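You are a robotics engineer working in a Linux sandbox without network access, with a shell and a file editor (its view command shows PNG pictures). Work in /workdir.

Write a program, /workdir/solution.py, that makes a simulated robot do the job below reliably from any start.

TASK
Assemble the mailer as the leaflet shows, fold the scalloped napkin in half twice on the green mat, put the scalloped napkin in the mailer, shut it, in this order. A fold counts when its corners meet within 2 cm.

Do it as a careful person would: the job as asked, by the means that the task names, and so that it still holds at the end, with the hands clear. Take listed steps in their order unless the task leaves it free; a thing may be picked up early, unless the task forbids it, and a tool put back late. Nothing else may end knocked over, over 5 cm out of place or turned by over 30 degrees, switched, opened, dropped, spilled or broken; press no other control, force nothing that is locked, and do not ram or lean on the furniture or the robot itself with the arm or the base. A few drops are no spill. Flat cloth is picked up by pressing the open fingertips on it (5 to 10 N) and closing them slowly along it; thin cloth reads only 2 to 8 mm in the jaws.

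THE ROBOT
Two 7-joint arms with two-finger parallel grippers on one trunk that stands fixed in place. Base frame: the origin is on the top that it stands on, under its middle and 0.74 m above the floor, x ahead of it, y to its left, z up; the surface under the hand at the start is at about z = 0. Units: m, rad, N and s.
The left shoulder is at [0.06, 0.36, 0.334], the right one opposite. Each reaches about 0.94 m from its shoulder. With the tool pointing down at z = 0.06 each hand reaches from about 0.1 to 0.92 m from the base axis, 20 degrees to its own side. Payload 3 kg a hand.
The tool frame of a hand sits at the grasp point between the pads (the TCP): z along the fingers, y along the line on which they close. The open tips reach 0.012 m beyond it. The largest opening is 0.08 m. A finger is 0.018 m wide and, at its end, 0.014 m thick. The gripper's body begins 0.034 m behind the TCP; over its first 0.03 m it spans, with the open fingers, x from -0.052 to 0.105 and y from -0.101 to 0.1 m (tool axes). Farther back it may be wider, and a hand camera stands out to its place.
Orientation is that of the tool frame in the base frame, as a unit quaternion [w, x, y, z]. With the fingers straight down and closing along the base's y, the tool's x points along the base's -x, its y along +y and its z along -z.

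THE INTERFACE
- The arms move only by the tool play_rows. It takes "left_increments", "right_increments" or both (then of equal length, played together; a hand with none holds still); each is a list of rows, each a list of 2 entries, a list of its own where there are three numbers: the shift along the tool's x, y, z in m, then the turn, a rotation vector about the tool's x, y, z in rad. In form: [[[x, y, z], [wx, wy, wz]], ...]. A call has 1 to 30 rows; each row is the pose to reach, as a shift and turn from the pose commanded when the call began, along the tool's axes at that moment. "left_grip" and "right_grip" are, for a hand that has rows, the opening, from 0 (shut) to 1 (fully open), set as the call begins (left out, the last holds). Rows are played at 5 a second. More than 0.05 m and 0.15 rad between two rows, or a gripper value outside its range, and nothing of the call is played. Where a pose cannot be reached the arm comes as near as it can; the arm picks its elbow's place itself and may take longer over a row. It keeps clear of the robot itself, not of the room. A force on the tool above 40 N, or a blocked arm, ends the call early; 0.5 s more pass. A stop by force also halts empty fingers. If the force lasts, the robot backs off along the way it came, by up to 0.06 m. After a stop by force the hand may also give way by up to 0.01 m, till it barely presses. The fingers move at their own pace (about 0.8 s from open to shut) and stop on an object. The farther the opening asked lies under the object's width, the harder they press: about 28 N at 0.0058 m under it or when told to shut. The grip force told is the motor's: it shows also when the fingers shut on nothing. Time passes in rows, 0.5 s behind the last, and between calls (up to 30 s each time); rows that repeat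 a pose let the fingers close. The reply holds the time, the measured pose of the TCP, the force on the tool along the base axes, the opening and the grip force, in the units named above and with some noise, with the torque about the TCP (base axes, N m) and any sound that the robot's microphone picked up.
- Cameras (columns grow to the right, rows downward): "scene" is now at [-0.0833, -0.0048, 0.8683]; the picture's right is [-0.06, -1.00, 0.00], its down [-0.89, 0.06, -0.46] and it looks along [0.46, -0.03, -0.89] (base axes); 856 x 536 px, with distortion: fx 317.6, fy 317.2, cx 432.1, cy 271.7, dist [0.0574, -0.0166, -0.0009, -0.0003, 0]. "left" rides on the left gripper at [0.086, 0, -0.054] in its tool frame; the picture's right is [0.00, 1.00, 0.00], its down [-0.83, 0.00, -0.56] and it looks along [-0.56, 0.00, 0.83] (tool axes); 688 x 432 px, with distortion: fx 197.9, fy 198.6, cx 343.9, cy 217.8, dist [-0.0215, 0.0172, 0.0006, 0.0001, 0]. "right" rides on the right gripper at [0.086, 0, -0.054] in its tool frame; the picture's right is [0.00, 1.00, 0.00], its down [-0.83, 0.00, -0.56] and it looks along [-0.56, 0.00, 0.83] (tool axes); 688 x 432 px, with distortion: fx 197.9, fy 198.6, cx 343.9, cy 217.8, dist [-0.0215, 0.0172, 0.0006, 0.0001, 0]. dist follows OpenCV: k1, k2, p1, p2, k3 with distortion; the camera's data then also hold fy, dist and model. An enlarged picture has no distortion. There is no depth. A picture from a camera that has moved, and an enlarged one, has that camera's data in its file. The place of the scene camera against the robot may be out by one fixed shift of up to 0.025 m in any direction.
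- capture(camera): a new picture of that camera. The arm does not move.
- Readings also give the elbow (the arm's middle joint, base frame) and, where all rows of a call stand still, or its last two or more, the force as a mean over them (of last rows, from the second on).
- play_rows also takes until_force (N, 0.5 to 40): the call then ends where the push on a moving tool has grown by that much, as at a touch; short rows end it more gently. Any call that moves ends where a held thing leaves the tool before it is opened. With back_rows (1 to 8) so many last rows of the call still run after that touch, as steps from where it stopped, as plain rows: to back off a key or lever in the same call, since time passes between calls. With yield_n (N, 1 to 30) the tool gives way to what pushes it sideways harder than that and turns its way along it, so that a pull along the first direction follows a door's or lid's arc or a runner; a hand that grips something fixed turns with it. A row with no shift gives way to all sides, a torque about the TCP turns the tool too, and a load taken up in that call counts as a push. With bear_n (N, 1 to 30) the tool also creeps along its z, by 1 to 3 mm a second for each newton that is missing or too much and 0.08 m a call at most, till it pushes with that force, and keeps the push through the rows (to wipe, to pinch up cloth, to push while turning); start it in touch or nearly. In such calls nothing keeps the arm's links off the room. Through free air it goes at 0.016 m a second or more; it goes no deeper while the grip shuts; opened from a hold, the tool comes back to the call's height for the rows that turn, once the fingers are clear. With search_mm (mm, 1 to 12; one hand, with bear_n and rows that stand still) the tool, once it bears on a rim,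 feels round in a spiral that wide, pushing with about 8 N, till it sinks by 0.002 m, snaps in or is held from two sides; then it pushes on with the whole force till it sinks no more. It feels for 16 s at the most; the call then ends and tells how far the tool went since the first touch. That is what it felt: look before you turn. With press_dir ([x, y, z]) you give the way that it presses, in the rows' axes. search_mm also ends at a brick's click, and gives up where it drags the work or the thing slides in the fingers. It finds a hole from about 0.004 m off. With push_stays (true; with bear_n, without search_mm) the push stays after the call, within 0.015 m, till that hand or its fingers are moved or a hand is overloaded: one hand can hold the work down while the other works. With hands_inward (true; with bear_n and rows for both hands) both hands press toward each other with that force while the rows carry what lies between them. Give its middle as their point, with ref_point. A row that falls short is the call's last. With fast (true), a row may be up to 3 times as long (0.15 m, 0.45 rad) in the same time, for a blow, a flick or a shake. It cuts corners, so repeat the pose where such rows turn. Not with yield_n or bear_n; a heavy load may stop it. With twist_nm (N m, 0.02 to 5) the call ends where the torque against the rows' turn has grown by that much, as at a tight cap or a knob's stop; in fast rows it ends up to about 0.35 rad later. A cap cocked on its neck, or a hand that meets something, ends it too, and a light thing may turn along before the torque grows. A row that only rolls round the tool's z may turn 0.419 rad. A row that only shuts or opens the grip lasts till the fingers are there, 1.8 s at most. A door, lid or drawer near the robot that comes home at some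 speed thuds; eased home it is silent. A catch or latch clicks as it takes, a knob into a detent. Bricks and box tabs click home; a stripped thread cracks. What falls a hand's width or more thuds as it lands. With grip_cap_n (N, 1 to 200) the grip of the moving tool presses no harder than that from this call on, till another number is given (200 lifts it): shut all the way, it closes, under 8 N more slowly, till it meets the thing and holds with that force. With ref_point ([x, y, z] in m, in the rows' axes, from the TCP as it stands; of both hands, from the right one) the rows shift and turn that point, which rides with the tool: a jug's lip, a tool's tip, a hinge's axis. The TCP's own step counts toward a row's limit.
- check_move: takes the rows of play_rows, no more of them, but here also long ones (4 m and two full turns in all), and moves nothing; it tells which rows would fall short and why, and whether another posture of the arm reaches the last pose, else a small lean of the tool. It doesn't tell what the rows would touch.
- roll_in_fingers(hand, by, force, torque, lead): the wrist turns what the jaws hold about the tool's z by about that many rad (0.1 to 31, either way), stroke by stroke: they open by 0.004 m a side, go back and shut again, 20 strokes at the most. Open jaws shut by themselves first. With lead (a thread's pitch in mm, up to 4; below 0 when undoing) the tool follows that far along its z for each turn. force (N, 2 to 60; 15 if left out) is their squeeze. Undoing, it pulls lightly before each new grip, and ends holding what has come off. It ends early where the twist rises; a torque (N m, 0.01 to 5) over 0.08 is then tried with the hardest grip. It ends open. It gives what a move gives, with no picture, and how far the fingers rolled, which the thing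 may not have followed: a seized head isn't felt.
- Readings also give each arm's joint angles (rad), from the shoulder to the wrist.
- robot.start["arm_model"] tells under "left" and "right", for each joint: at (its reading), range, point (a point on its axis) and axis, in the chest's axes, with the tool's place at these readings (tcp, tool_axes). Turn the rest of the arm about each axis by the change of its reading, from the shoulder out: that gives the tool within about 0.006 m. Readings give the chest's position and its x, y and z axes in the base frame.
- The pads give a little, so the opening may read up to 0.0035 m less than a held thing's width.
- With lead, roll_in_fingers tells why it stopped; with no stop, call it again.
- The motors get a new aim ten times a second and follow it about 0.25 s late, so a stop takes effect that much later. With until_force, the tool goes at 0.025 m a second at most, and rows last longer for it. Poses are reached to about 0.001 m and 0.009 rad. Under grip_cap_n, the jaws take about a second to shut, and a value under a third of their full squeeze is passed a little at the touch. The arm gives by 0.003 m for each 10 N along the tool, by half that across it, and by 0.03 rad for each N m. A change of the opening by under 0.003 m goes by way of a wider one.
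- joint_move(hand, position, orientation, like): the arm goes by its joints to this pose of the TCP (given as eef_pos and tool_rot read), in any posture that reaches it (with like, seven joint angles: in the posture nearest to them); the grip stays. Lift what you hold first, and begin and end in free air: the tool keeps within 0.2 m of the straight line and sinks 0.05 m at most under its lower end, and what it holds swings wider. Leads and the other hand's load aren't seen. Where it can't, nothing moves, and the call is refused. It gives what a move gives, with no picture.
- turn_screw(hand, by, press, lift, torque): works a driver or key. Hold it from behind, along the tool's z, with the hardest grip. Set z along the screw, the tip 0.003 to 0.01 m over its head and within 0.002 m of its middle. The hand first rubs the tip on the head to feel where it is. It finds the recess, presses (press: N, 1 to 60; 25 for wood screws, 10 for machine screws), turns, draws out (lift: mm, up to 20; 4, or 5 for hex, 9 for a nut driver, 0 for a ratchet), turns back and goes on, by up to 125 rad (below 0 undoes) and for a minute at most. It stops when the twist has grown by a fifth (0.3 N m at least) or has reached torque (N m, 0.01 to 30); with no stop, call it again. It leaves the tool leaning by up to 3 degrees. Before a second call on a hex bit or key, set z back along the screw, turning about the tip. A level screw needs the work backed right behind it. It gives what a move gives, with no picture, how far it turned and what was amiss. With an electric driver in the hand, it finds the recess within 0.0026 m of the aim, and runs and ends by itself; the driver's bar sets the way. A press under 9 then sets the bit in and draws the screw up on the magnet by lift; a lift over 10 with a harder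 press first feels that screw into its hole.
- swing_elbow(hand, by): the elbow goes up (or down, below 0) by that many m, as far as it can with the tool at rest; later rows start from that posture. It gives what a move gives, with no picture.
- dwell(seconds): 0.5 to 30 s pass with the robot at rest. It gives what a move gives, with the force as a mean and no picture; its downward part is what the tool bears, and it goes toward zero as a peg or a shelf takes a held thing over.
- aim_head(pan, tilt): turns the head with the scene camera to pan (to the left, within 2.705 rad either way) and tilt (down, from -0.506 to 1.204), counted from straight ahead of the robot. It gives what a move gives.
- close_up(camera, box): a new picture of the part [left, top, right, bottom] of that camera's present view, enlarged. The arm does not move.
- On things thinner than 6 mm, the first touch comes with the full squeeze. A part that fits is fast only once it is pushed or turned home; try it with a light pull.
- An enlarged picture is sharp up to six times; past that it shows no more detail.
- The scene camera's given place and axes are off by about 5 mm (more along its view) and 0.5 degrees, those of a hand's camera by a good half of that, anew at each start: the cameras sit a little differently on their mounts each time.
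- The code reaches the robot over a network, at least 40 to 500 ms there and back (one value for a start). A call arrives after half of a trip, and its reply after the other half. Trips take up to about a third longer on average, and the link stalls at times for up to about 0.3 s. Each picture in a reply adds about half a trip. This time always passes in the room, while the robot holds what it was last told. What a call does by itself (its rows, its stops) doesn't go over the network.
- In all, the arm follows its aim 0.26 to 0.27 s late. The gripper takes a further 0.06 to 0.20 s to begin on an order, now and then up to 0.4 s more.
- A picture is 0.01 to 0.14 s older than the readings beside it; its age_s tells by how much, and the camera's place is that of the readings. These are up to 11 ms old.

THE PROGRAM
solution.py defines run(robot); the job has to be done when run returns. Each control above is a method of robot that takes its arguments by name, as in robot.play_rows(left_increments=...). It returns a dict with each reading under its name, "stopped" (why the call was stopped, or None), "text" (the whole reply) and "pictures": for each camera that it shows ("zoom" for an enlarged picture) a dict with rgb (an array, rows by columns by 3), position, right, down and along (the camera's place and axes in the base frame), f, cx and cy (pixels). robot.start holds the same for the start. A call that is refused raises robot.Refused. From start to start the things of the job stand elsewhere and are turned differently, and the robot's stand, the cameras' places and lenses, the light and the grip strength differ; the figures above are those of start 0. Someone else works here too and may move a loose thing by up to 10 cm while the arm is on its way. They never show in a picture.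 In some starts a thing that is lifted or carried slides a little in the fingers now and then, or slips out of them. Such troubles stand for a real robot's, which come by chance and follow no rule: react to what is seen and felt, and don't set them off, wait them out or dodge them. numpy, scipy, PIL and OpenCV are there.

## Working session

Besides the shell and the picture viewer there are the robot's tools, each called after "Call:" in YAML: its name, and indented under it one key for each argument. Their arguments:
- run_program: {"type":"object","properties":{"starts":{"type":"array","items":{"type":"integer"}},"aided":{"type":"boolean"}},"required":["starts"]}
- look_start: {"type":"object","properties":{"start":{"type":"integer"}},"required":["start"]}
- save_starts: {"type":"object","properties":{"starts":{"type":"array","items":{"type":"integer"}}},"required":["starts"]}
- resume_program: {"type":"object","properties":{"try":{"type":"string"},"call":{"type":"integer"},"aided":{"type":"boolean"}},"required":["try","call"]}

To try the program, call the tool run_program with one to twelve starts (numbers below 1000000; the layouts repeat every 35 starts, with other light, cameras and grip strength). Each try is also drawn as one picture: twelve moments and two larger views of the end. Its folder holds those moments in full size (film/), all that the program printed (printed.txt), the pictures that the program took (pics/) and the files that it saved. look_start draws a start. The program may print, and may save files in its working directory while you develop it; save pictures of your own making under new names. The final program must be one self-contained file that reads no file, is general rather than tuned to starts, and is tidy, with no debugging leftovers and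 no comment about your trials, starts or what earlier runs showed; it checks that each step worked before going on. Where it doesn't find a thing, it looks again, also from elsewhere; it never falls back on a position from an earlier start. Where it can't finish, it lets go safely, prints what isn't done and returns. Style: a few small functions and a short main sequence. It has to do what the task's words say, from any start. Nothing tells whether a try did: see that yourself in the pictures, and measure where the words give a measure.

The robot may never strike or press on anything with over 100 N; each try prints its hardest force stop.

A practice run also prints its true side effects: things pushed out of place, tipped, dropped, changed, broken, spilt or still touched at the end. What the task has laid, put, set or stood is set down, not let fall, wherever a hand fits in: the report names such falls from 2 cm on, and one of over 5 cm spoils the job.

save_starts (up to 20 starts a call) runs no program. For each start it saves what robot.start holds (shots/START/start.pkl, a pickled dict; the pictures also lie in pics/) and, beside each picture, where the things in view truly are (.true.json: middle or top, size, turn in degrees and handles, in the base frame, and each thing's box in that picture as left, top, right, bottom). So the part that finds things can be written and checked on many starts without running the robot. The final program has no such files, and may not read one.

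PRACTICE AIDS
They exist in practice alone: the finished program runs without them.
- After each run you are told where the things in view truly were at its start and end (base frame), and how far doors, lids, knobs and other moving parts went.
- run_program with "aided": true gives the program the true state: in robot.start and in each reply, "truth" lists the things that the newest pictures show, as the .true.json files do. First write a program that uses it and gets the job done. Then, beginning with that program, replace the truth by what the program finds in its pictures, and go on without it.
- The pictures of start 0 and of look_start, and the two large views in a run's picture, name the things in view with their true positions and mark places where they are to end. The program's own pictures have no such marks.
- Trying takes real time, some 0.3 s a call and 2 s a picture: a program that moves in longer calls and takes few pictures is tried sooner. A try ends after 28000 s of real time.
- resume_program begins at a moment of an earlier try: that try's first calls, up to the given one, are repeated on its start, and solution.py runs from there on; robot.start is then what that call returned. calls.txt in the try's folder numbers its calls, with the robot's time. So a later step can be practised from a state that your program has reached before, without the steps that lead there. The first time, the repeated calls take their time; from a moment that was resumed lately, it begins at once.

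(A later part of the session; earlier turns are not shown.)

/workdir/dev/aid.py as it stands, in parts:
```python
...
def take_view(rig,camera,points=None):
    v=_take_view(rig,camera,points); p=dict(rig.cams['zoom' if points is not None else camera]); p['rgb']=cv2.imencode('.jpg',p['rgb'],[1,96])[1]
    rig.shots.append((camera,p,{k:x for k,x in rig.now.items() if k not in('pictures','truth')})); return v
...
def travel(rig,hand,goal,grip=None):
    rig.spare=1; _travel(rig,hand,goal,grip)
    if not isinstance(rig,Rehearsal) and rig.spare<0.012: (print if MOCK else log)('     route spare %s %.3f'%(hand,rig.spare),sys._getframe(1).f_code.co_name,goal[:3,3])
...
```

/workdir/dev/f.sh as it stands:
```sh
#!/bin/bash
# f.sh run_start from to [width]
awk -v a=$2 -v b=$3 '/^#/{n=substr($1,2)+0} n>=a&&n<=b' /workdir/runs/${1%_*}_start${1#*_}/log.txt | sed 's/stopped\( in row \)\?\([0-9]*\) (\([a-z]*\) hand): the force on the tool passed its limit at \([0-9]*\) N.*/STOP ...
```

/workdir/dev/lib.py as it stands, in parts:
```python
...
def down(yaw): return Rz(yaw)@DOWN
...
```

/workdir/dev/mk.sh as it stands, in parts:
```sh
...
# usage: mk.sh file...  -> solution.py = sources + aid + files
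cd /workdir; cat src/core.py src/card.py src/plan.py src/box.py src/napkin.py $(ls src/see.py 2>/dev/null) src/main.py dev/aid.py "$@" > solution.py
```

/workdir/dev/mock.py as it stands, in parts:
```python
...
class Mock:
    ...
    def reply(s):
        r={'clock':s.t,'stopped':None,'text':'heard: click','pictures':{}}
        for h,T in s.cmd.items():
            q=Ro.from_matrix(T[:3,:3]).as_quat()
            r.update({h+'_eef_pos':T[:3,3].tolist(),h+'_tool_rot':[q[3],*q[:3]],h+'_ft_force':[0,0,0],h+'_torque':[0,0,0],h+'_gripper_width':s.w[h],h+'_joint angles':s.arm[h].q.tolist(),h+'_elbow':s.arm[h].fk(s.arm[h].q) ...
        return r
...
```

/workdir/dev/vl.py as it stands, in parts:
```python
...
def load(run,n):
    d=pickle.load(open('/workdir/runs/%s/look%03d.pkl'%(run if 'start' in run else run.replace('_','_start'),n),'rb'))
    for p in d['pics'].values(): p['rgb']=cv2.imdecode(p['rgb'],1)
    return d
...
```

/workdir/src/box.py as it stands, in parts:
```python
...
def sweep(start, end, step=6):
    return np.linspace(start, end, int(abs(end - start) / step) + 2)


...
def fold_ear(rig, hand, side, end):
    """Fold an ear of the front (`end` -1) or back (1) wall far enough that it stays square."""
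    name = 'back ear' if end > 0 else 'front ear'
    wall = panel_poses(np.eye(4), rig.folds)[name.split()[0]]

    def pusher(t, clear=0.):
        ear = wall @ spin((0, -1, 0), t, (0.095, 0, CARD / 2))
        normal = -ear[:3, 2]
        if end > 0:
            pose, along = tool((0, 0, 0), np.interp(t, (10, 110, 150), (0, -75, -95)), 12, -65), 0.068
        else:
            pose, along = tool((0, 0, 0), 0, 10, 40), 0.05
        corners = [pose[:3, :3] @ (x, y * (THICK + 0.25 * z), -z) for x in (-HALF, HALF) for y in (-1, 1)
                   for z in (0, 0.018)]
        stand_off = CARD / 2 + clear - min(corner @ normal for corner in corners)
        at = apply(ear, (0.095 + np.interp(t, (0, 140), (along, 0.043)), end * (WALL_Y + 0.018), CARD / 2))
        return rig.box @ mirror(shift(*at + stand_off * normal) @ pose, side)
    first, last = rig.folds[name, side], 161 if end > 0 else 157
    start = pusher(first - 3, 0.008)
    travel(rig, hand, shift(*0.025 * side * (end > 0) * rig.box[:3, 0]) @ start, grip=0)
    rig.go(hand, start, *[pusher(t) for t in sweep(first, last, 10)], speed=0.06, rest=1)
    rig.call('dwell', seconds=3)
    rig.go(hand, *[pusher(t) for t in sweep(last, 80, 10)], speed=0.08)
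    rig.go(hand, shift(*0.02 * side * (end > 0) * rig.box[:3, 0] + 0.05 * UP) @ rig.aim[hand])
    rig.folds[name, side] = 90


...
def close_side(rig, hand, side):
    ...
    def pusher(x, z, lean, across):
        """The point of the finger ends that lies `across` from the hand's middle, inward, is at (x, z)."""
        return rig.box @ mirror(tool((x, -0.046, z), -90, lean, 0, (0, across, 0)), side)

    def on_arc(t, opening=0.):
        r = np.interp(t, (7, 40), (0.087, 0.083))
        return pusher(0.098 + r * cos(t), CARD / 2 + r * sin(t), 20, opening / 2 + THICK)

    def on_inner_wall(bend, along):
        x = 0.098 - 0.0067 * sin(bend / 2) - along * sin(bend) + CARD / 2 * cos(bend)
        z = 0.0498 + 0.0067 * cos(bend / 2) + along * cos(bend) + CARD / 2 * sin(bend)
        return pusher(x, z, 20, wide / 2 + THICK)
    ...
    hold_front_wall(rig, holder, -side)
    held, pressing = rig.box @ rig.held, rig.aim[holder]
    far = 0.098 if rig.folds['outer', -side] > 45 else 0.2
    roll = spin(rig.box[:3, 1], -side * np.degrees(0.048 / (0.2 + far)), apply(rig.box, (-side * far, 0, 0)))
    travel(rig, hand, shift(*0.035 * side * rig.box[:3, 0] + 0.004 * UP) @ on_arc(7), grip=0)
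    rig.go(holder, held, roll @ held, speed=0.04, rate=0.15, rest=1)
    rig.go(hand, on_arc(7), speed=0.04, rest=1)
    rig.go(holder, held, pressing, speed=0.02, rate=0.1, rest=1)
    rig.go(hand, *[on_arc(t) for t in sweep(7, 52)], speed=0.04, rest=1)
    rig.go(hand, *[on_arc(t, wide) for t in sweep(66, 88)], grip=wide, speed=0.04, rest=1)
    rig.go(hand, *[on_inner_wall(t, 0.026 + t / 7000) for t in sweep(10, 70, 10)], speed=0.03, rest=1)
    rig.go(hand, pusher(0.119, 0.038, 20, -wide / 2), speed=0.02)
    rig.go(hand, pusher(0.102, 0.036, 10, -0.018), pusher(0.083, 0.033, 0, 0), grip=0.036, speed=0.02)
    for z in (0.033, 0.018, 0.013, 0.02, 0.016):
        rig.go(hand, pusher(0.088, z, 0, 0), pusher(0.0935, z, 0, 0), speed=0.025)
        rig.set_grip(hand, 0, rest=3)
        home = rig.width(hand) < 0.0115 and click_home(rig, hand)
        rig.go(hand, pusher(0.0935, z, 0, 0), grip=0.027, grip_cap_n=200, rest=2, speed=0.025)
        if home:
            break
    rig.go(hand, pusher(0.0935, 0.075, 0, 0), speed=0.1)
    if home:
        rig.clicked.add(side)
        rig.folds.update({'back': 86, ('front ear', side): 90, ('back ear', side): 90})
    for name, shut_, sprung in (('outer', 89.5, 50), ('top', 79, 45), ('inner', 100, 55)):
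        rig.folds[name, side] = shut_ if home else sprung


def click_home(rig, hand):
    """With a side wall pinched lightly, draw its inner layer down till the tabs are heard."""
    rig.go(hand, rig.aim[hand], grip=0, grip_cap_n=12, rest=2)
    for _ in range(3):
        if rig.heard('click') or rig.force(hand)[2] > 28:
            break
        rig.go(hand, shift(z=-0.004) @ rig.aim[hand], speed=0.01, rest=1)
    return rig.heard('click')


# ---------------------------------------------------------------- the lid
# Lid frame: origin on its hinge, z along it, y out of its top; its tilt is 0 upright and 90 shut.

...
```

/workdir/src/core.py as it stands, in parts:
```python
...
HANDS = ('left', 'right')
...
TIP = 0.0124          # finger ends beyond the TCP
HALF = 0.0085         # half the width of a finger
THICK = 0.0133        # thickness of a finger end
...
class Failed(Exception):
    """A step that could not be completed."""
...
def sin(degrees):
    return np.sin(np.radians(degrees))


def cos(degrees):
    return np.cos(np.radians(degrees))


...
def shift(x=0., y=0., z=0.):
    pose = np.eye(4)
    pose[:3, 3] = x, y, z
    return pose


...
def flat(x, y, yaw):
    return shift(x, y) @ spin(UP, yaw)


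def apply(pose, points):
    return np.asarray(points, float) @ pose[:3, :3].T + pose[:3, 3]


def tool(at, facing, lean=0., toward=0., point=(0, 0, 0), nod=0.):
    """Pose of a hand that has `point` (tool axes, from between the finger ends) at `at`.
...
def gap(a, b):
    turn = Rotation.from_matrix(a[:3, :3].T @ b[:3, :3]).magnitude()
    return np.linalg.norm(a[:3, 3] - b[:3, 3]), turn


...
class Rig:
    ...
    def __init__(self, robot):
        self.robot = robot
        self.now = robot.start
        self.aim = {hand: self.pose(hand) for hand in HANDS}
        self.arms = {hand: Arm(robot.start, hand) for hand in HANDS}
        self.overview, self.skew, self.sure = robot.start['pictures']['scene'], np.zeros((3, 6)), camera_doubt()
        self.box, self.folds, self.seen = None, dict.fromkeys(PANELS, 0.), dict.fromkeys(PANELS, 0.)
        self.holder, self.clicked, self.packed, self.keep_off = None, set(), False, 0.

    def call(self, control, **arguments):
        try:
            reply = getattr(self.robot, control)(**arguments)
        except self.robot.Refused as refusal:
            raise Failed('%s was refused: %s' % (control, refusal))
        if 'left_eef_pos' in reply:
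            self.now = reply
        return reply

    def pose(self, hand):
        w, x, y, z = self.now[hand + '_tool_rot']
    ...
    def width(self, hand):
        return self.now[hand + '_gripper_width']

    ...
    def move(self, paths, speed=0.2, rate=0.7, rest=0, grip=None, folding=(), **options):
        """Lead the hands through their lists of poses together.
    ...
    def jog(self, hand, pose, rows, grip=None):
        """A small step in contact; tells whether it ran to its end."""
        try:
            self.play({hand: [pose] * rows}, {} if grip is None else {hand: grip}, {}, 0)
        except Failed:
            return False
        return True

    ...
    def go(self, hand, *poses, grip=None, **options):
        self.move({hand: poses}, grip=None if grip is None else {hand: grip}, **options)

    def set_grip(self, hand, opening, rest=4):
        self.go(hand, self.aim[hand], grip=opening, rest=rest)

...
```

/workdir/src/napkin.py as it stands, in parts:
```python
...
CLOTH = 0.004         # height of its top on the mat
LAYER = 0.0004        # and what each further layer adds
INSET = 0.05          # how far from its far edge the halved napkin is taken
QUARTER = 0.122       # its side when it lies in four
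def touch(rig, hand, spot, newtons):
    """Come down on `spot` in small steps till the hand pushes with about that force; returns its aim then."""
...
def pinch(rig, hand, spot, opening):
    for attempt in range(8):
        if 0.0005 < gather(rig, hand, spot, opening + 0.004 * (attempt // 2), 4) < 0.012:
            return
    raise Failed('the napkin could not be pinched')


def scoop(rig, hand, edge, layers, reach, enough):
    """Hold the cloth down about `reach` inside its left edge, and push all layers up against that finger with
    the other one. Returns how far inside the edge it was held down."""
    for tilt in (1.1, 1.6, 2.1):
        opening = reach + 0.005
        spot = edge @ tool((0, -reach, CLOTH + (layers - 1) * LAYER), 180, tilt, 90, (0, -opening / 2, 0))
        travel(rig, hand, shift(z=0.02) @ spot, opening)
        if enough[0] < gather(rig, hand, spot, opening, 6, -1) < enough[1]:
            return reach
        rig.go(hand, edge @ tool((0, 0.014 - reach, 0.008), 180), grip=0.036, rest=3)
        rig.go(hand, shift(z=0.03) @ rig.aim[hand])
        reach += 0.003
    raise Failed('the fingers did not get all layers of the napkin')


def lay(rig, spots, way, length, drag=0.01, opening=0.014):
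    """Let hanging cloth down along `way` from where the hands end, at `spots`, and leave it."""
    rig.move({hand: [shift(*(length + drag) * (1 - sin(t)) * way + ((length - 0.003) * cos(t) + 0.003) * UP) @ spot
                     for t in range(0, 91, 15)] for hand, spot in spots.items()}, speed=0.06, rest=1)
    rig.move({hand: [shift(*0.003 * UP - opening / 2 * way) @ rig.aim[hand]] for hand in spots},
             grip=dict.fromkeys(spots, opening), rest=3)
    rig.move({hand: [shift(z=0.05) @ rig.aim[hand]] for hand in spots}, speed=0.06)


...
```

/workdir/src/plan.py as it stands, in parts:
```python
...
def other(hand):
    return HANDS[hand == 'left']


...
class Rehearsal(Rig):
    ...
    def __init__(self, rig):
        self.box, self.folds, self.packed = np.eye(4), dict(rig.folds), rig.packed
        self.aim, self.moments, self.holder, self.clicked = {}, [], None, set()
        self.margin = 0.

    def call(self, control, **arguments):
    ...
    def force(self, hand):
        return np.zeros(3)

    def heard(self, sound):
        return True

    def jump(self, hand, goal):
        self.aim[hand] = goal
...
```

View /tmp/a.png

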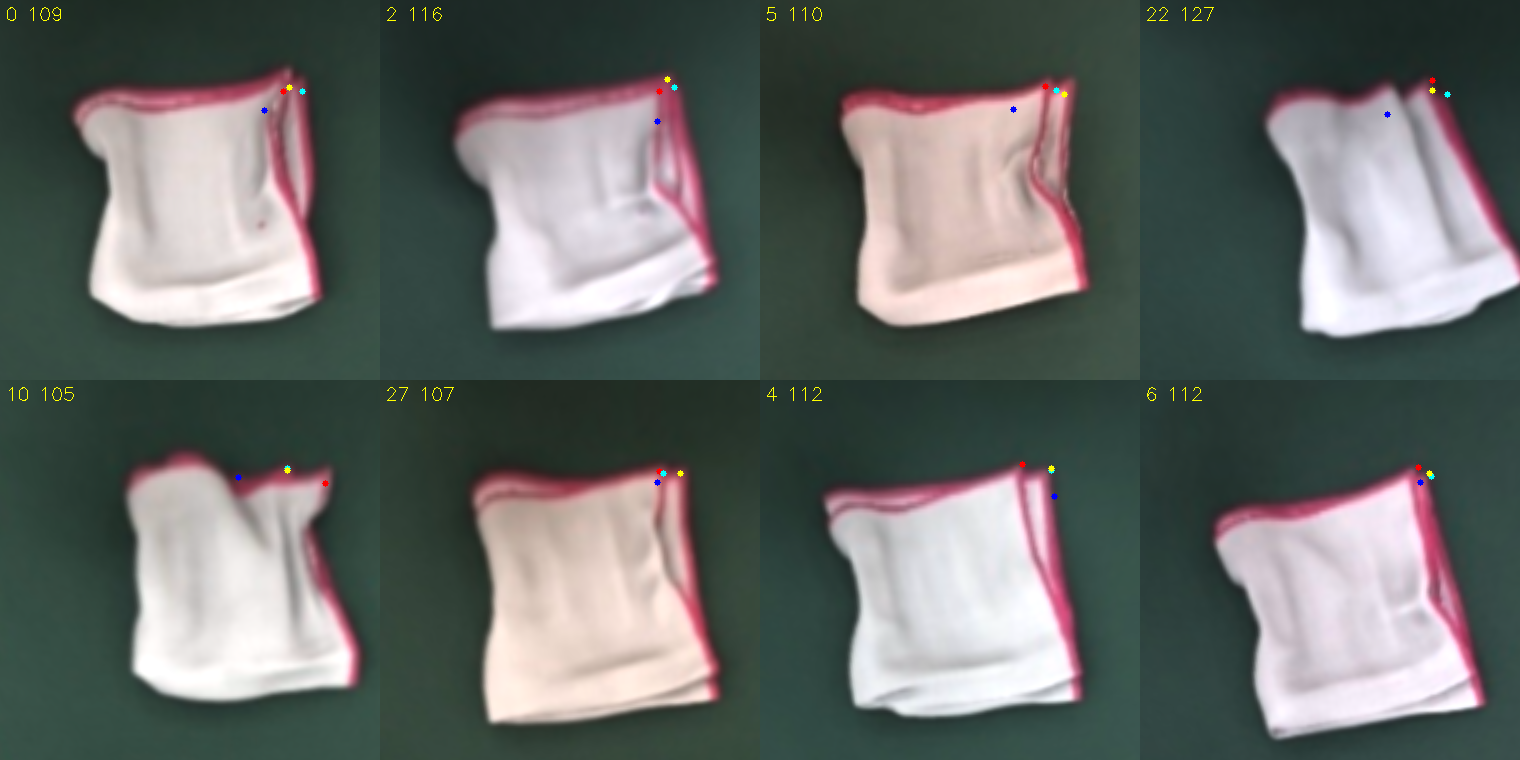

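```bash
cd /workdir; python3 dev/nv.py 071 1 4 0.15 1 7 10 20; python3 - <<'E'
import cv2,numpy as np
a=cv2.imread('/tmp/a.png')[70:310]
ims=[]
for f in ('5/pics/075_right','5/pics/078_right','5/pics/081_right','20/pics/117_right'):
    i=cv2.imread('/workdir/runs/071_start%s.png'%f)[110:370,160:540]; ims.append(np.uint8(255*(i/255)**.7))
cv2.imwrite('/tmp/a.png',np.concatenate([a,np.concatenate(ims,1)]))
E
dev/f.sh 071_1 8 42 60 | awk '{$2="";print}' | tr '\n' ';' | cut -c1-1500
```

```text
#8  fold_by_ridge:5 R[-1,0,0] w23.6;#9  fold_by_ridge:5 L[0,0,0] w23.7;#11  fold_by_ridge:5 L[0,0,-1] w23.7 gap18;#12  gather:6 right hand out of reach, approached as far;#13  gather:7 R[1,0,-1] w23.6;#17  touch:6 R[1,1,3] w23.7;#18  touch:6 R[0,0,5] w23.8;#19  gather:11 R[-1,-5,18] w18.1;#20  gather:11 R[0,2,2] w11.9;#21  gather:11 R[0,0,5] w5.3;#22  gather:11 R[0,0,5] w2.0;#23  gather:12 R[1,1,0] w2.0;#24  gather:6 left hand out of reach, approached as far;#25  gather:7 L[0,0,-1] w23.7;#28  touch:6 L[0,0,3] w23.7;#29  gather:11 L[1,-1,4] w17.9;#30  gather:11 L[1,0,4] w11.8;#31  gather:11 L[0,1,0] w6.2;#32  gather:11 L[0,0,0] w1.8;#33  gather:12 L[1,-1,-1] w1.8;#36  lay:4 L[0,0,0] w13.6 R[0,0,-1] w13.7;#39  stand_clear:11 L[1,1,0] w13.6;#40  look_at_napkin:3 L[1,0,2] w13.6;
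```

View /tmp/a.png

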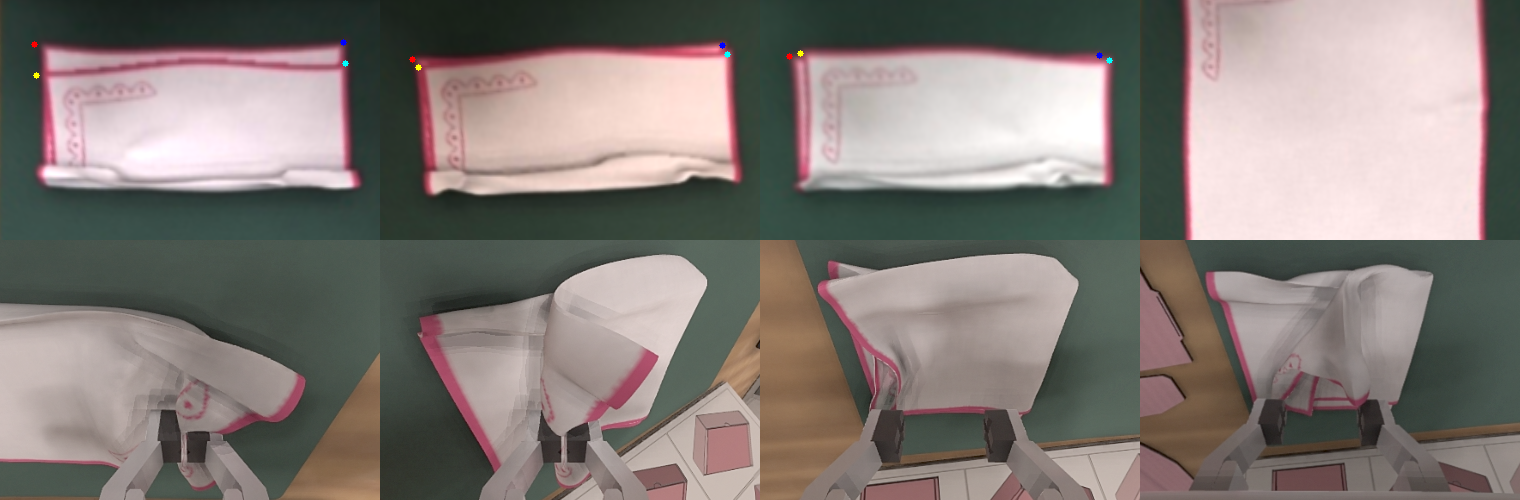

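```bash
cd /workdir; grep -a -h "look .*moved" runs/070_start*/log.txt | awk '{for(i=1;i<=NF;i++) if($i=="moved") print $(i+1)}' | sort -n | tail -12 | tr '\n' ' '; grep -a -l -i "left the tool\|leaves the tool\|slipped\|slid" runs/0[67]*/log.txt | head; grep -a -h -i -o "[a-z ]*left the tool[a-z ]*\|[a-z ]*slipped[a-z ]*" runs/*/log.txt runs/*/printed.txt | sort | uniq -c | head -5
python3 - <<'E'
s=open('src/napkin.py').read()
a=s.index('def lay(rig'); 
s=s[:a]+'''def smooth(rig, hand, spot):
    """Hold the cloth down with the finger on the tool's +y side and stroke it flat with the other one."""
    rig.go(hand, shift(z=0.035) @ spot, grip=0, rest=2)
    low = touch(rig, hand, spot, 4)
    for opening in np.linspace(0.01, 0.08, 8):
        rig.jog(hand, low @ shift(y=-opening / 2), 2, opening)
    rig.go(hand, shift(z=0.04) @ rig.aim[hand], speed=0.05)


def fold_by_ridge(rig, first, napkin, opening=0.024, length=0.105):
    """Lift the open napkin by its middle line, so that the halves hang together, and lay it down."""
    def both(middle, path, **options):
        rig.move({hand: [middle @ shift(x, 0, z) @ grip for x, z in path] for hand, grip in grips.items()}, **options)
    grips = {hand: tool((0, 0.085 * side, CLOTH), 90 * side, nod=15, point=(HALF, 0, 0))
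             for hand, side in (('right', -1), ('left', 1))}
    for hand in (first, other(first)):
        travel(rig, hand, shift(z=0.02) @ napkin.middle @ grips[hand], opening)
    napkin.confirm(take_view(rig, first))
    for hand, grip in grips.items():
        pinch(rig, hand, napkin.middle @ grip, opening)
    both(napkin.middle, [(0, 0.03), (0.3 * length, 0.8 * length)], speed=0.1)
    goal = flat(*rig.mat + (0, 0.012), 0)
    both(goal, [(length + 0.01, length + 0.03)], speed=0.1, rest=4)
    both(goal, [((length + 0.01) * (1 - sin(t)), (length - 0.003) * cos(t) + 0.003) for t in range(0, 91, 15)],
         speed=0.06, rest=1)
    both(goal, [(-0.007, 0.006)], grip=dict.fromkeys(HANDS, 0.014), rest=3)
    both(goal, [(-0.019, 0.006), (-0.026, 0.012), (-0.026, 0.055)], speed=0.04)     # tips the ridge over, outward


def fold_over(rig, hand, napkin):
    """Take the left end of the halved napkin over to the right one, and stroke its corners flat."""
    edge = napkin.edge(1, INSET)
    span = gap(edge, napkin.edge(-1, INSET))[0]
    reach = scoop(rig, hand, napkin, edge, 2, 0.046, (0.00205, 0.005))
    end = span - reach - 0.002

    def at(along, z, lean):
        return edge @ tool((0.004 * (along - reach) / (end - reach), -along, z + THICK * sin(lean)), 180, lean, 270)
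    rig.go(hand, *[at(reach + t * (end - reach), CLOTH * (1 + t) + z, lean) for t, z, lean in (
        (0, .009, 0), (.03, .028, 0), (.16, .055, 4), (.5, .07, 14), (.8, .053, 24), (.95, .025, 30), (1, .002, 30))],
        speed=0.08, rest=1)
    rig.go(hand, at(end + 0.008, 0.012, 20), at(end + 0.016, 0.012, 5), grip=0.04, rest=3, speed=0.03, rate=0.4)
    rig.go(hand, shift(z=0.035) @ rig.aim[hand], speed=0.06)
    smooth(rig, hand, edge @ tool((INSET - 0.016, 0.045 - span, CLOTH + 3 * LAYER), 180, 1.5, 90, (0, THICK, 0))
           @ shift(y=THICK))


def pick_napkin(rig, napkin):
    """Lift the folded napkin by all its layers; returns the length that hangs from the fingers."""
    edge = napkin.edge(1, 0.06)
    reach = scoop(rig, 'right', napkin, edge, 4, 0.044, (0.0023, 0.014))
    length = QUARTER - reach
    rig.go('right', *[edge @ tool((0, -reach - on * length, z), 180)
                      for on, z in ((0, 0.022), (0.3, 0.85 * length), (1, length + 0.07))], speed=0.1, rest=2)
    return length


def lay_in_box(rig, length=0.078):
    """Draw the hanging napkin in over the side wall, so that its corners trail and do not curl under."""
    def at(x, z):
        return rig.box @ tool((x, -0.008, z), 270, nod=4)
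    end = 0.054 - length
    travel(rig, 'right', at(0.14, length + 0.09))
    if rig.width('right') < 0.001:
        raise Failed('the napkin has slipped out of the fingers')
    rig.go('right', at(0.14, length + 0.025), at(0.075, length + 0.018), at(0.045, 0.07), at(0.02, 0.04),
           at(end + 0.018, 0.023), at(end, 0.018), speed=0.06, rest=1)
    rig.go('right', at(end - 0.01, 0.02), grip=0.02, rest=3)
    rig.go('right', at(end - 0.01, 0.07), speed=0.06)
    rig.go('right', rig.box @ tool((0, -0.03, 0.13), 270, nod=4))
'''
s=s.replace("def scoop(rig, hand, edge, layers, reach, enough):","def scoop(rig, hand, napkin, edge, layers, reach, enough):")
s=s.replace("""        travel(rig, hand, shift(z=0.02) @ spot, opening)
        if enough""","""        travel(rig, hand, shift(z=0.02) @ spot, opening)
        napkin.confirm(take_view(rig, hand))
        if enough""")
open('src/napkin.py','w').write(s)
E
grep -n "lean\b" src/core.py | head -3; python3 - <<'E'
exec(open('/workdir/src/core.py').read())
np.set_printoptions(precision=4,suppress=True)
p=tool((0,0,.005),180,1.5,90,(0,THICK,0))@shift(y=THICK)
print(p); print(apply(p,[(0,THICK,TIP),(0,-THICK,TIP)])); q=p@shift(y=-.04); print(apply(q,[(0,.04+THICK,TIP),(0,.04,TIP),(0,-.04,TIP),(0,-.04-THICK,TIP)]))
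E
```

```text
6 6 7 7 8 11 13 13 18 18 39 58 runs/062_start0/log.txt
runs/062_start12/log.txt
runs/062_start20/log.txt
runs/062_start22/log.txt
runs/062_start24/log.txt
runs/062_start6/log.txt
runs/062_start8/log.txt
runs/063_start0/log.txt
runs/063_start12/log.txt
runs/063_start13/log.txt
      9  the held thing left the tool
62:def tool(at, facing, lean=0., toward=0., point=(0, 0, 0), nod=0.):
65:    `facing` is the direction of its camera side; the wrist leans by `nod` that way and by `lean` to `toward`.
67:    turn = spin((-sin(toward), cos(toward), 0), lean) @ spin(UP, facing) @ spin((0, 1, 0), nod)
[[-1.      0.     -0.      0.    ]
 [ 0.      0.9997 -0.0262  0.0003]
 [-0.     -0.0262 -0.9997  0.0174]
 [ 0.      0.      0.      1.    ]]
[[ 0.      0.0133  0.0047]
 [-0.     -0.0133  0.0053]]
[[ 0.      0.0133  0.0047]
 [ 0.      0.      0.005 ]
 [-0.     -0.08    0.0071]
 [-0.     -0.0933  0.0074]]
```

```bash
cd /workdir; python3 - <<'E'
s=open('src/napkin.py').read()
s=s.replace("""180, 1.5, 90, (0, THICK, 0))
           @ shift(y=THICK))""","180, 1.2, 90))")
open('src/napkin.py','w').write(s)
E
grep -a -B1 -A1 "held thing left" runs/*/log.txt | cut -c1-170 | grep -a "left the" ; grep -a -B2 "look .*moved \(39\|58\|18\) " runs/070_start*/log.txt | cut -c9-190
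```

```text
runs/066_start4/log.txt:#18 76s scoop:3  R[0,0,1] w7.3 stopped in row 3 (right hand): the held thing left the tool; the commanded pose is now the measured one
runs/067_start3/log.txt:#61 93s gather:6  R[0,0,0] w6.6 stopped in row 2 (right hand): the held thing left the tool; the commanded pose is now the measured one
runs/067_start4/log.txt:#87 135s gather:6  R[0,1,1] w6.8 stopped in row 2 (right hand): the held thing left the tool; the commanded pose is now the measured one
runs/069_start10/log.txt:#165 256s gather:11  R[0,0,2] w6.0 stopped in row 2 (right hand): the held thing left the tool; the commanded pose is now the measured one
runs/069_start2/log.txt:#150 255s gather:11  R[-1,-1,1] w6.5 stopped in row 2 (right hand): the held thing left the tool; the commanded pose is now the measured one
runs/070_start90/log.txt:#662 1051s gather:11  R[0,0,1] w6.1 stopped in row 2 (right hand): the held thing left the tool; the commanded pose is now the measured one
runs/070_start99/log.txt:#461 827s gather:11  R[1,1,1] w5.7 stopped in row 2 (right hand): the held thing left the tool; the commanded pose is now the measured one
runs/071_start2/log.txt:#61 114s gather:11  R[1,0,1] w6.2 stopped in row 2 (right hand): the held thing left the tool; the commanded pose is now the measured one
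runs/071_start22/log.txt:#144 237s gather:11  R[0,1,2] w7.6 stopped in row 2 (right hand): the held thing left the tool; the commanded pose is now the measured one
_start103/log.txt-#44 60s back_off:3  M=(290,-240,2,271,0) L[0,0,0] w40.0 R[0,1,1] w40.0 
_start103/log.txt-#45 62s back_off:4  
_start103/log.txt:   look 6 pics 3 err 0.0,0.1,0.2 share 0.98 doubt 0.5 moved 58 cpu 4.4   

_start90/log.txt-#74 106s go_to_view:9  
_start90/log.txt-#75 107s go_to_view:9  
_start90/log.txt:   look 8 pics 6 err 0.7,-0.1,0.1 share 0.98 doubt 0.4 moved 39 cpu 14.3   

_start90/log.txt-#330 534s back_off:3  F=84 lf=93 lo=84 lt=87 L[0,0,2] w40.1 R[0,-1,0] w39.5 gap15
_start90/log.txt-#331 536s back_off:4  M=(408,-368,2,293,0) F=52 ro=0 lf=90 lb=90 lo=51 lt=55 li=1 R[1,1,-1] w39.5 gap6
_start90/log.txt:   look 30 pics 3 err 0.1,0.1,0.1 share 0.74 doubt 0.7 moved 18 cpu 3.5 {lo:(51,74),lt:(55,0),lw:(0,21)}  

_start92/log.txt-#243 396s back_off:3  M=(478,-105,2,319,0) F=50 L[0,0,-1] w40.2 R[0,0,0] w39.7 
_start92/log.txt-#244 398s back_off:4  M=(480,-106,2,318,0) L[0,2,-1] w40.2 
_start92/log.txt:   look 22 pics 3 err -0.1,-0.5,0.2 share 0.97 doubt 0.5 moved 18 cpu 0.8   
```

```bash
cd /workdir
for s in 70 71 72 78 84 90 92 96 99 103; do echo -n "$s: "; grep -a -E "^-- close_side|close_side:(27|30) |heard" runs/070_start$s/log.txt | sed -E 's/^-- close_side\(.(.).*/ | \1/; s/.*close_side:27.*[LR]\[-?[0-9]+,-?[0-9]+,(-?[0-9]+)\] w[3-4][0-9].*/F\1/; s/.*close_side:30.*L\[[^]]*\] w([0-9.]+) R\[[^]]*\] w([0-9.]+).*/\1\/\2/; s/.*close_side:30.*w([0-9.]+).*/\1/; s/.*heard.*click.*/C/; s/.*heard.*/h/' | sed -E 's/\/[23]\.[0-9]$//; s/^[23]\.[0-9]\///' | cut -c1-12 | tr '\n' ' '; echo; done; dev/f.sh 070_70 272 290 125
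```

```text
70:  | l F30 19.7 19.2 15.9 13.8 10.0 C  | r F7 14.7 16.5 8.9 C 
71:  | l F29 18.6 19.8 16.8 13.5 9.3 C  | r F6 15.4 17.5 9.2 C 
72:  | l F31 18.2 19.1 15.9 12.7 10.0 C  | r F6 14.9 16.9 10.0 C 
78:  | l F3 F6 F6 14.7 15.7 9.1 C  | r F5 14.5 17.4 8.9 C 
84:  | l F9 13.9 9.1 9.0 C 9.5 9.2  | l F0 8.9 9.2 9.1 9.4 9.0  | l F0 8.7 9.2 9.3 9.0 9.1 
90:  | l F27 0.1 2.5 0.1  | l F16 13.4 9.1 C  | r F4 14.7 9.2 C 
92:  | l F4 F7 F6 14.6 8.8 C  | r F5 14.1 9.2 C 
96:  | l F29 16.5 18.5 8.9 C  | r F5 14.5 15.0 9.4 C 
99:  | l F27 17.4 17.9 13.7 19.3 9.2 C  | r F5 15.2 18.4 9.0 C 
103:  | l F30 19.0 18.3 11.2 C  | r F6 14.7 17.2 13.2 9.8 C 
#272 450s cs:24  lo=86 lt=6 li=6 L[0,1,1] w50.1 R[0,-2,0] w2.8 
#273 453s cs:25  M=(431,-362,2,280,0) B=68 lf=147 lb=113 lo=94 lt=46 li=12 L[0,5,1] w49.5 R[0,-5,0] w2.9 
#274 454s cs:26  lb=116 lt=58 L[-2,4,6] w50.1 R[1,-6,-2] w2.9 
#275 456s cs:27  M=(431,-363,2,280,0) lf=115 lo=92 lt=82 li=10 L[-6,19,30] w32.1 R[4,-8,-5] w2.9 gap13
#276 457s cs:29  M=(430,-363,2,279,0) lb=114 lt=84 L[0,-2,24] w36.9 R[3,-5,-2] w2.9 gap18
#277 463s cs:30  M=(430,-361,2,279,0) F=87 lb=111 lt=91 li=3 L[0,1,26] w19.7 R[3,-2,-2] w2.8 gap17
#278 466s cs:32  M=(429,-360,2,280,0) F=85 lf=93 lb=99 lt=80 li=6 L[0,2,2] w26.9 R[1,-2,-1] w2.9 gap18
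#279 468s cs:29  M=(427,-357,2,281,0) B=88 lf=91 lb=92 lo=90 lt=99 li=54 L[1,-4,1] w27.9 R[0,3,0] w2.9 gap21
#280 470s cs:30  M=(428,-358,2,281,0) B=85 lb=90 lt=92 li=68 L[0,-1,3] w19.2 R[0,2,-3] w2.9 gap24
#281 472s cs:32  M=(427,-358,2,282,0) lo=88 li=64 L[0,-4,1] w27.7 R[0,3,0] w3.0 gap20
#282 474s cs:29  li=60 L[0,-3,1] w41.6 R[0,2,0] w3.0 gap23
#283 475s cs:30  lo=90 lt=75 li=94 L[2,-1,2] w15.9 R[-1,0,-3] w3.0 
#284 477s cs:32  lo=88 lt=78 li=84 L[0,-2,0] w27.1 R[-1,2,0] w3.0 gap21
#285 478s cs:29  lf=89 li=80 L[0,-2,0] w27.1 R[0,2,1] w3.0 gap22
#286 480s cs:30  M=(428,-359,2,281,0) lf=91 lo=90 lt=71 li=100 L[-1,2,2] w13.8 R[-1,-2,-1] w2.9 
#287 482s cs:32  M=(428,-358,2,281,0) lf=89 lo=88 lt=76 li=82 L[-1,-1,1] w27.5 gap20
#288 483s cs:29  M=(427,-358,2,282,0) li=84 L[2,-4,-1] w27.9 R[-1,2,1] w3.0 gap23
#289 484s cs:30  M=(428,-360,2,281,0) lo=90 lt=69 li=110 L[1,4,1] w10.0 R[-1,-4,0] w2.9 
#290 486s click_home:2  L[0,3,0] w9.1 R[-1,-2,0] w2.9 gap25
```

```bash
cd /workdir; python3 - <<'E'
s=open('src/box.py').read()
a=s.index("    rig.go(hand, *[on_arc(t) for t in sweep(7, 52)]"); b=s.index("# ---------------------------------------------------------------- the lid")
s=s[:a]+'''    rig.go(hand, *[on_arc(t) for t in sweep(7, 52)], speed=0.04, rest=1)
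    rig.folds.update({('outer', side): 51, ('top', side): 50, ('inner', side): 30})     # should it spring back
    rig.go(hand, *[on_arc(t, wide) for t in sweep(66, 88)], grip=wide, speed=0.04, rest=1)
    rig.go(hand, *[on_inner_wall(t, 0.026 + t / 7000) for t in sweep(10, 70, 10)], speed=0.03, rest=1)
    rig.go(hand, pusher(0.129, 0.042, 20, -wide / 2), speed=0.02, rest=2)     # lets the ears swing back
    rig.go(hand, pusher(0.099, 0.047, 18, 0), pusher(0.093, 0.04, 8, 0), pusher(0.085, 0.033, 0, 0), grip=0.036,
           speed=0.02)
    clicks = rig.clicks
    for z in (0.033, 0.03, 0.018, 0.013, 0.03, 0.016, 0.02, 0.013):
        rig.go(hand, pusher(0.088, z, 0, 0), pusher(0.0935, z, 0, 0), speed=0.025)
        rig.set_grip(hand, 0, rest=3)
        if 0.006 < rig.width(hand) < 0.0115:
            click_home(rig, hand, clicks)
        rig.go(hand, pusher(0.0935, z, 0, 0), grip=0.027, grip_cap_n=200, rest=2, speed=0.025)
        if rig.clicks > clicks:
            rig.clicked.add(side)
            rig.folds.update({'back': 86, ('front ear', side): 90, ('back ear', side): 90,
                              ('outer', side): 89.5, ('top', side): 79, ('inner', side): 100})
            break
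    rig.go(hand, pusher(0.0935, 0.075, 0, 0), speed=0.1)


def click_home(rig, hand, clicks):
    """With a side wall pinched lightly, draw its inner layer down till the tabs are heard."""
    rig.go(hand, rig.aim[hand], grip=0, grip_cap_n=12, rest=2)
    for _ in range(3):
        if rig.clicks > clicks or rig.force(hand)[2] > 28:
            break
        rig.go(hand, shift(z=-0.004) @ rig.aim[hand], speed=0.01, rest=1)


'''+s[b:]
s=s.replace("first, last = rig.folds[name, side], 161 if end > 0 else 157\n    start = pusher(first - 3, 0.008)","first, last = rig.folds[name, side], 161 if end > 0 else 157\n    start = pusher(first - 3, 0.008)")
open('src/box.py','w').write(s)
s=open('src/core.py').read()
s=s.replace("""            self.now = reply
        return reply
""","""            self.now = reply
        self.clicks += any(line.startswith('heard') and 'click' in line for line in reply['text'].splitlines())
        return reply
""")
s=s.replace("""    def heard(self, sound):
        return any(line.startswith('heard') and sound in line for line in self.now['text'].splitlines())

""","")
s=s.replace("self.holder, self.clicked, self.packed, self.keep_off = None, set(), False, 0.","self.holder, self.clicks, self.clicked, self.packed, self.keep_off = None, 0, set(), False, 0.")
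open('src/core.py','w').write(s)
s=open('src/plan.py').read()
s=s.replace("""    def heard(self, sound):
        return True

""","")
s=s.replace("self.margin = 0.\n","self.margin, self.clicks = 0., 0\n")
open('src/plan.py','w').write(s)
E
grep -n "heard\|click" dev/mock.py; grep -a -h "heard" runs/070_start84/log.txt | cut -c1-150 | head -5; for s in 96 70; do n=$(grep -a "^-- shut_lid" runs/070_start$s/log.txt | tail -1 | awk '{print $NF}'); dev/f.sh 070_$s $n 999 130 | grep -a -E "lower_lid:(1[5-9]|2)|tuck_in|look" | grep -a -E "=|look" | sed -E 's/^#[0-9]+ [0-9]+s //' | head -24; echo; done
```

```text
49:        r={'clock':s.t,'stopped':None,'text':'heard: click','pictures':{}}
#245 420s close_side:32  M=(428,-199,2,270,0) lt=83 li=96 L[1,0,0] w27.2 R[-2,-3,9] w2.7 heard: click, click
lower_lid:15  M=(340,-187,4,279,1) L[0,6,0] w0.0 R[1,-6,2] w0.0 
   look 50 pics 3 err 0.4,0.4,-0.3 share 0.98 doubt 0.6 moved 2 {lw:(87,108)}  
tuck_in:9  B=89 
tuck_in:14  M=(343,-189,2,279,0) L=76 L[-4,-1,2] w40.8 R[3,0,0] w40.0 
tuck_in:15  M=(344,-189,2,279,0) L=88 T=43 L[-4,-1,4] w40.4 R[5,2,-1] w39.9 
tuck_in:21  M=(342,-189,2,279,0) L=86 
tuck_in:22  L=88 
tuck_in:23  M=(341,-189,2,279,0) T=36 L[0,-1,6] w39.9 
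tuck_in:23  M=(342,-189,2,279,0) L=90 T=9 L[-4,2,10] w39.5 
tuck_in:24  T=6 L[-3,3,10] w39.4 
   look 51 pics 3 err -1.0,-0.7,-0.0 share 0.71 doubt 0.9 moved 1   
   look 52 pics 3 err 0.3,0.1,-0.3 share 0.97 doubt 0.6 moved 1   

lower_lid:15  M=(403,-302,2,280,0) rw=92 L[-2,5,1] w0.0 R[1,-6,-1] w0.0 
   look 42 pics 3 err 0.9,-2.3,-0.2 share 0.95 doubt 0.6 moved 1   
tuck_in:9  B=88 
tuck_in:12  M=(401,-301,2,280,0) L=70 R[0,1,-1] w39.9 
tuck_in:14  M=(404,-300,2,280,0) T=94 L[-4,-1,2] w40.6 R[3,0,0] w39.9 
tuck_in:15  L=82 L[-3,-1,1] w40.7 R[3,0,0] w40.2 
tuck_in:21  M=(401,-300,2,280,0) T=90 
tuck_in:22  M=(403,-300,2,280,0) L=88 
tuck_in:23  L=90 T=88 L[-1,-1,1] w39.8 
tuck_in:23  M=(403,-301,2,280,0) L=92 T=86 rw=89 L[0,0,3] w40.0 
   look 43 pics 3 err 0.2,-0.8,-0.2 share 0.77 doubt 0.9 moved 3   
   look 44 pics 3 err -0.0,-0.5,0.1 share 0.95 doubt 0.5 moved 1   
```

```bash
cd /workdir; python3 - <<'E'
import glob,pickle,numpy as np
for s in (70,71,72,78,90,92,96,99,103):
    fs=sorted(glob.glob(f'runs/070_start{s}/look*.pkl')); D=[pickle.load(open(f,'rb')) for f in fs]
    for i,d in enumerate(D):
        if d['where']=='shut_lid':
            t=d['truth'][1]; nx=D[i+1]['seen']; print(s,'true',[round(t.get(k,-1)) for k in('back','lid','tuck')],'seen',[round(nx[k]) for k in('back','lid','tuck')],'| end seen',[round(D[-1]['seen'][k]) for k in('back','lid','tuck')],'true',[round(D[-1]['truth'][1].get(k,-1)) for k in('back','lid','tuck')])
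E
sed -n 40,52p dev/mock.py | cut -c1-200; for s in 70 96; do grep -a -E "fold_tuck:" runs/070_start$s/log.txt | tail -7 | cut -c1-110; done
```

```text
70 true [-1, 62, -1] seen [87, 63, 63] | end seen [87, 90, 89] true [-1, 93, 86]
71 true [-1, 60, -1] seen [88, 62, 54] | end seen [88, 90, 102] true [-1, 92, 87]
72 true [-1, 60, -1] seen [88, 62, 56] | end seen [89, 89, 88] true [91, 90, -1]
78 true [-1, 62, -1] seen [89, 62, 54] | end seen [89, 92, 87] true [89, 92, -1]
90 true [-1, 73, -1] seen [89, 73, 55] | end seen [89, 89, 23] true [-1, 90, 23]
92 true [-1, 61, -1] seen [88, 62, 58] | end seen [89, 92, 87] true [-1, 92, -1]
96 true [-1, 71, -1] seen [90, 71, 54] | end seen [89, 88, 28] true [89, 89, -1]
99 true [-1, 60, -1] seen [88, 62, 54] | end seen [89, 89, 97] true [90, 90, 89]
103 true [-1, 61, -1] seen [90, 62, 54] | end seen [90, 87, 92] true [-1, 91, 88]
    class Refused(Exception): pass
    def __init__(s,start,mat=None):
        st=pickle.load(open(f'/workdir/shots/{start}/start.pkl','rb'))
        s.T={t['name']:t for t in json.load(open(f'/workdir/shots/{start}/pics/000_scene.true.json'))['things']}
        s.mat=np.array(s.T['green mat']['top']); s.leaf=np.array(s.T['mailer leaflet']['centre'])
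        s.arm={h:Arm(st['arm_model'][h],np.array([0,0,.334])) for h in('left','right')}
        s.cmd={h:a.T0.copy() for h,a in s.arm.items()}; s.w={h:.08 for h in s.arm}; s.t=0; s.worst={}; s.pair={}; s.calls=0; s.trace={}
        s.start=dict(st,**s.reply()); s.start['pictures']=st['pictures']; s.start['truth']=list(s.T.values()); s.extra=None
    def reply(s):
        r={'clock':s.t,'stopped':None,'text':'heard: click','pictures':{}}
        for h,T in s.cmd.items():
            q=Ro.from_matrix(T[:3,:3]).as_quat()
            r.update({h+'_eef_pos':T[:3,3].tolist(),h+'_tool_rot':[q[3],*q[:3]],h+'_ft_force':[0,0,0],h+'_torque':[0,0,0],h+'_gripper_width':s.w[h],h+'_joint angles':s.arm[h].q.tolist(),h+'_elbow':s.a
#408 683s fold_tuck:5  L[1,0,7] w2.8 
#409 684s fold_tuck:5  L[1,1,7] w2.8 R[0,0,0] w59.6 
#410 685s fold_tuck:6  L[2,-1,7] w2.8 
#411 688s fold_tuck:7  M=(309,-238,2,150,0) L[0,0,6] w2.8 R[-1,1,-1] w2.5 
#412 691s fold_tuck:8  M=(309,-239,2,150,0) L=12 T=98 L[2,-1,6] w2.8 
#413 695s fold_tuck:9  L[2,-1,5] w2.8 
#414 697s fold_tuck:10  M=(310,-239,2,151,0) T=57 L[1,-1,6] w2.8 
#469 725s fold_tuck:5  L[0,0,6] w2.5 
#470 725s fold_tuck:5  L[0,0,6] w2.5 R[0,0,0] w59.8 
#471 726s fold_tuck:6  L[0,0,7] w2.5 
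#472 729s fold_tuck:7  L[0,-2,6] w2.5 R[-1,1,0] w2.8 
#473 732s fold_tuck:8  M=(376,-218,2,140,0) T=99 L[1,-3,6] w2.5 
#474 736s fold_tuck:9  L[0,-3,6] w2.5 R[0,2,-1] w2.8 
#475 738s fold_tuck:10  M=(376,-217,2,140,0) T=58 L[1,-2,4] w2.5 
```

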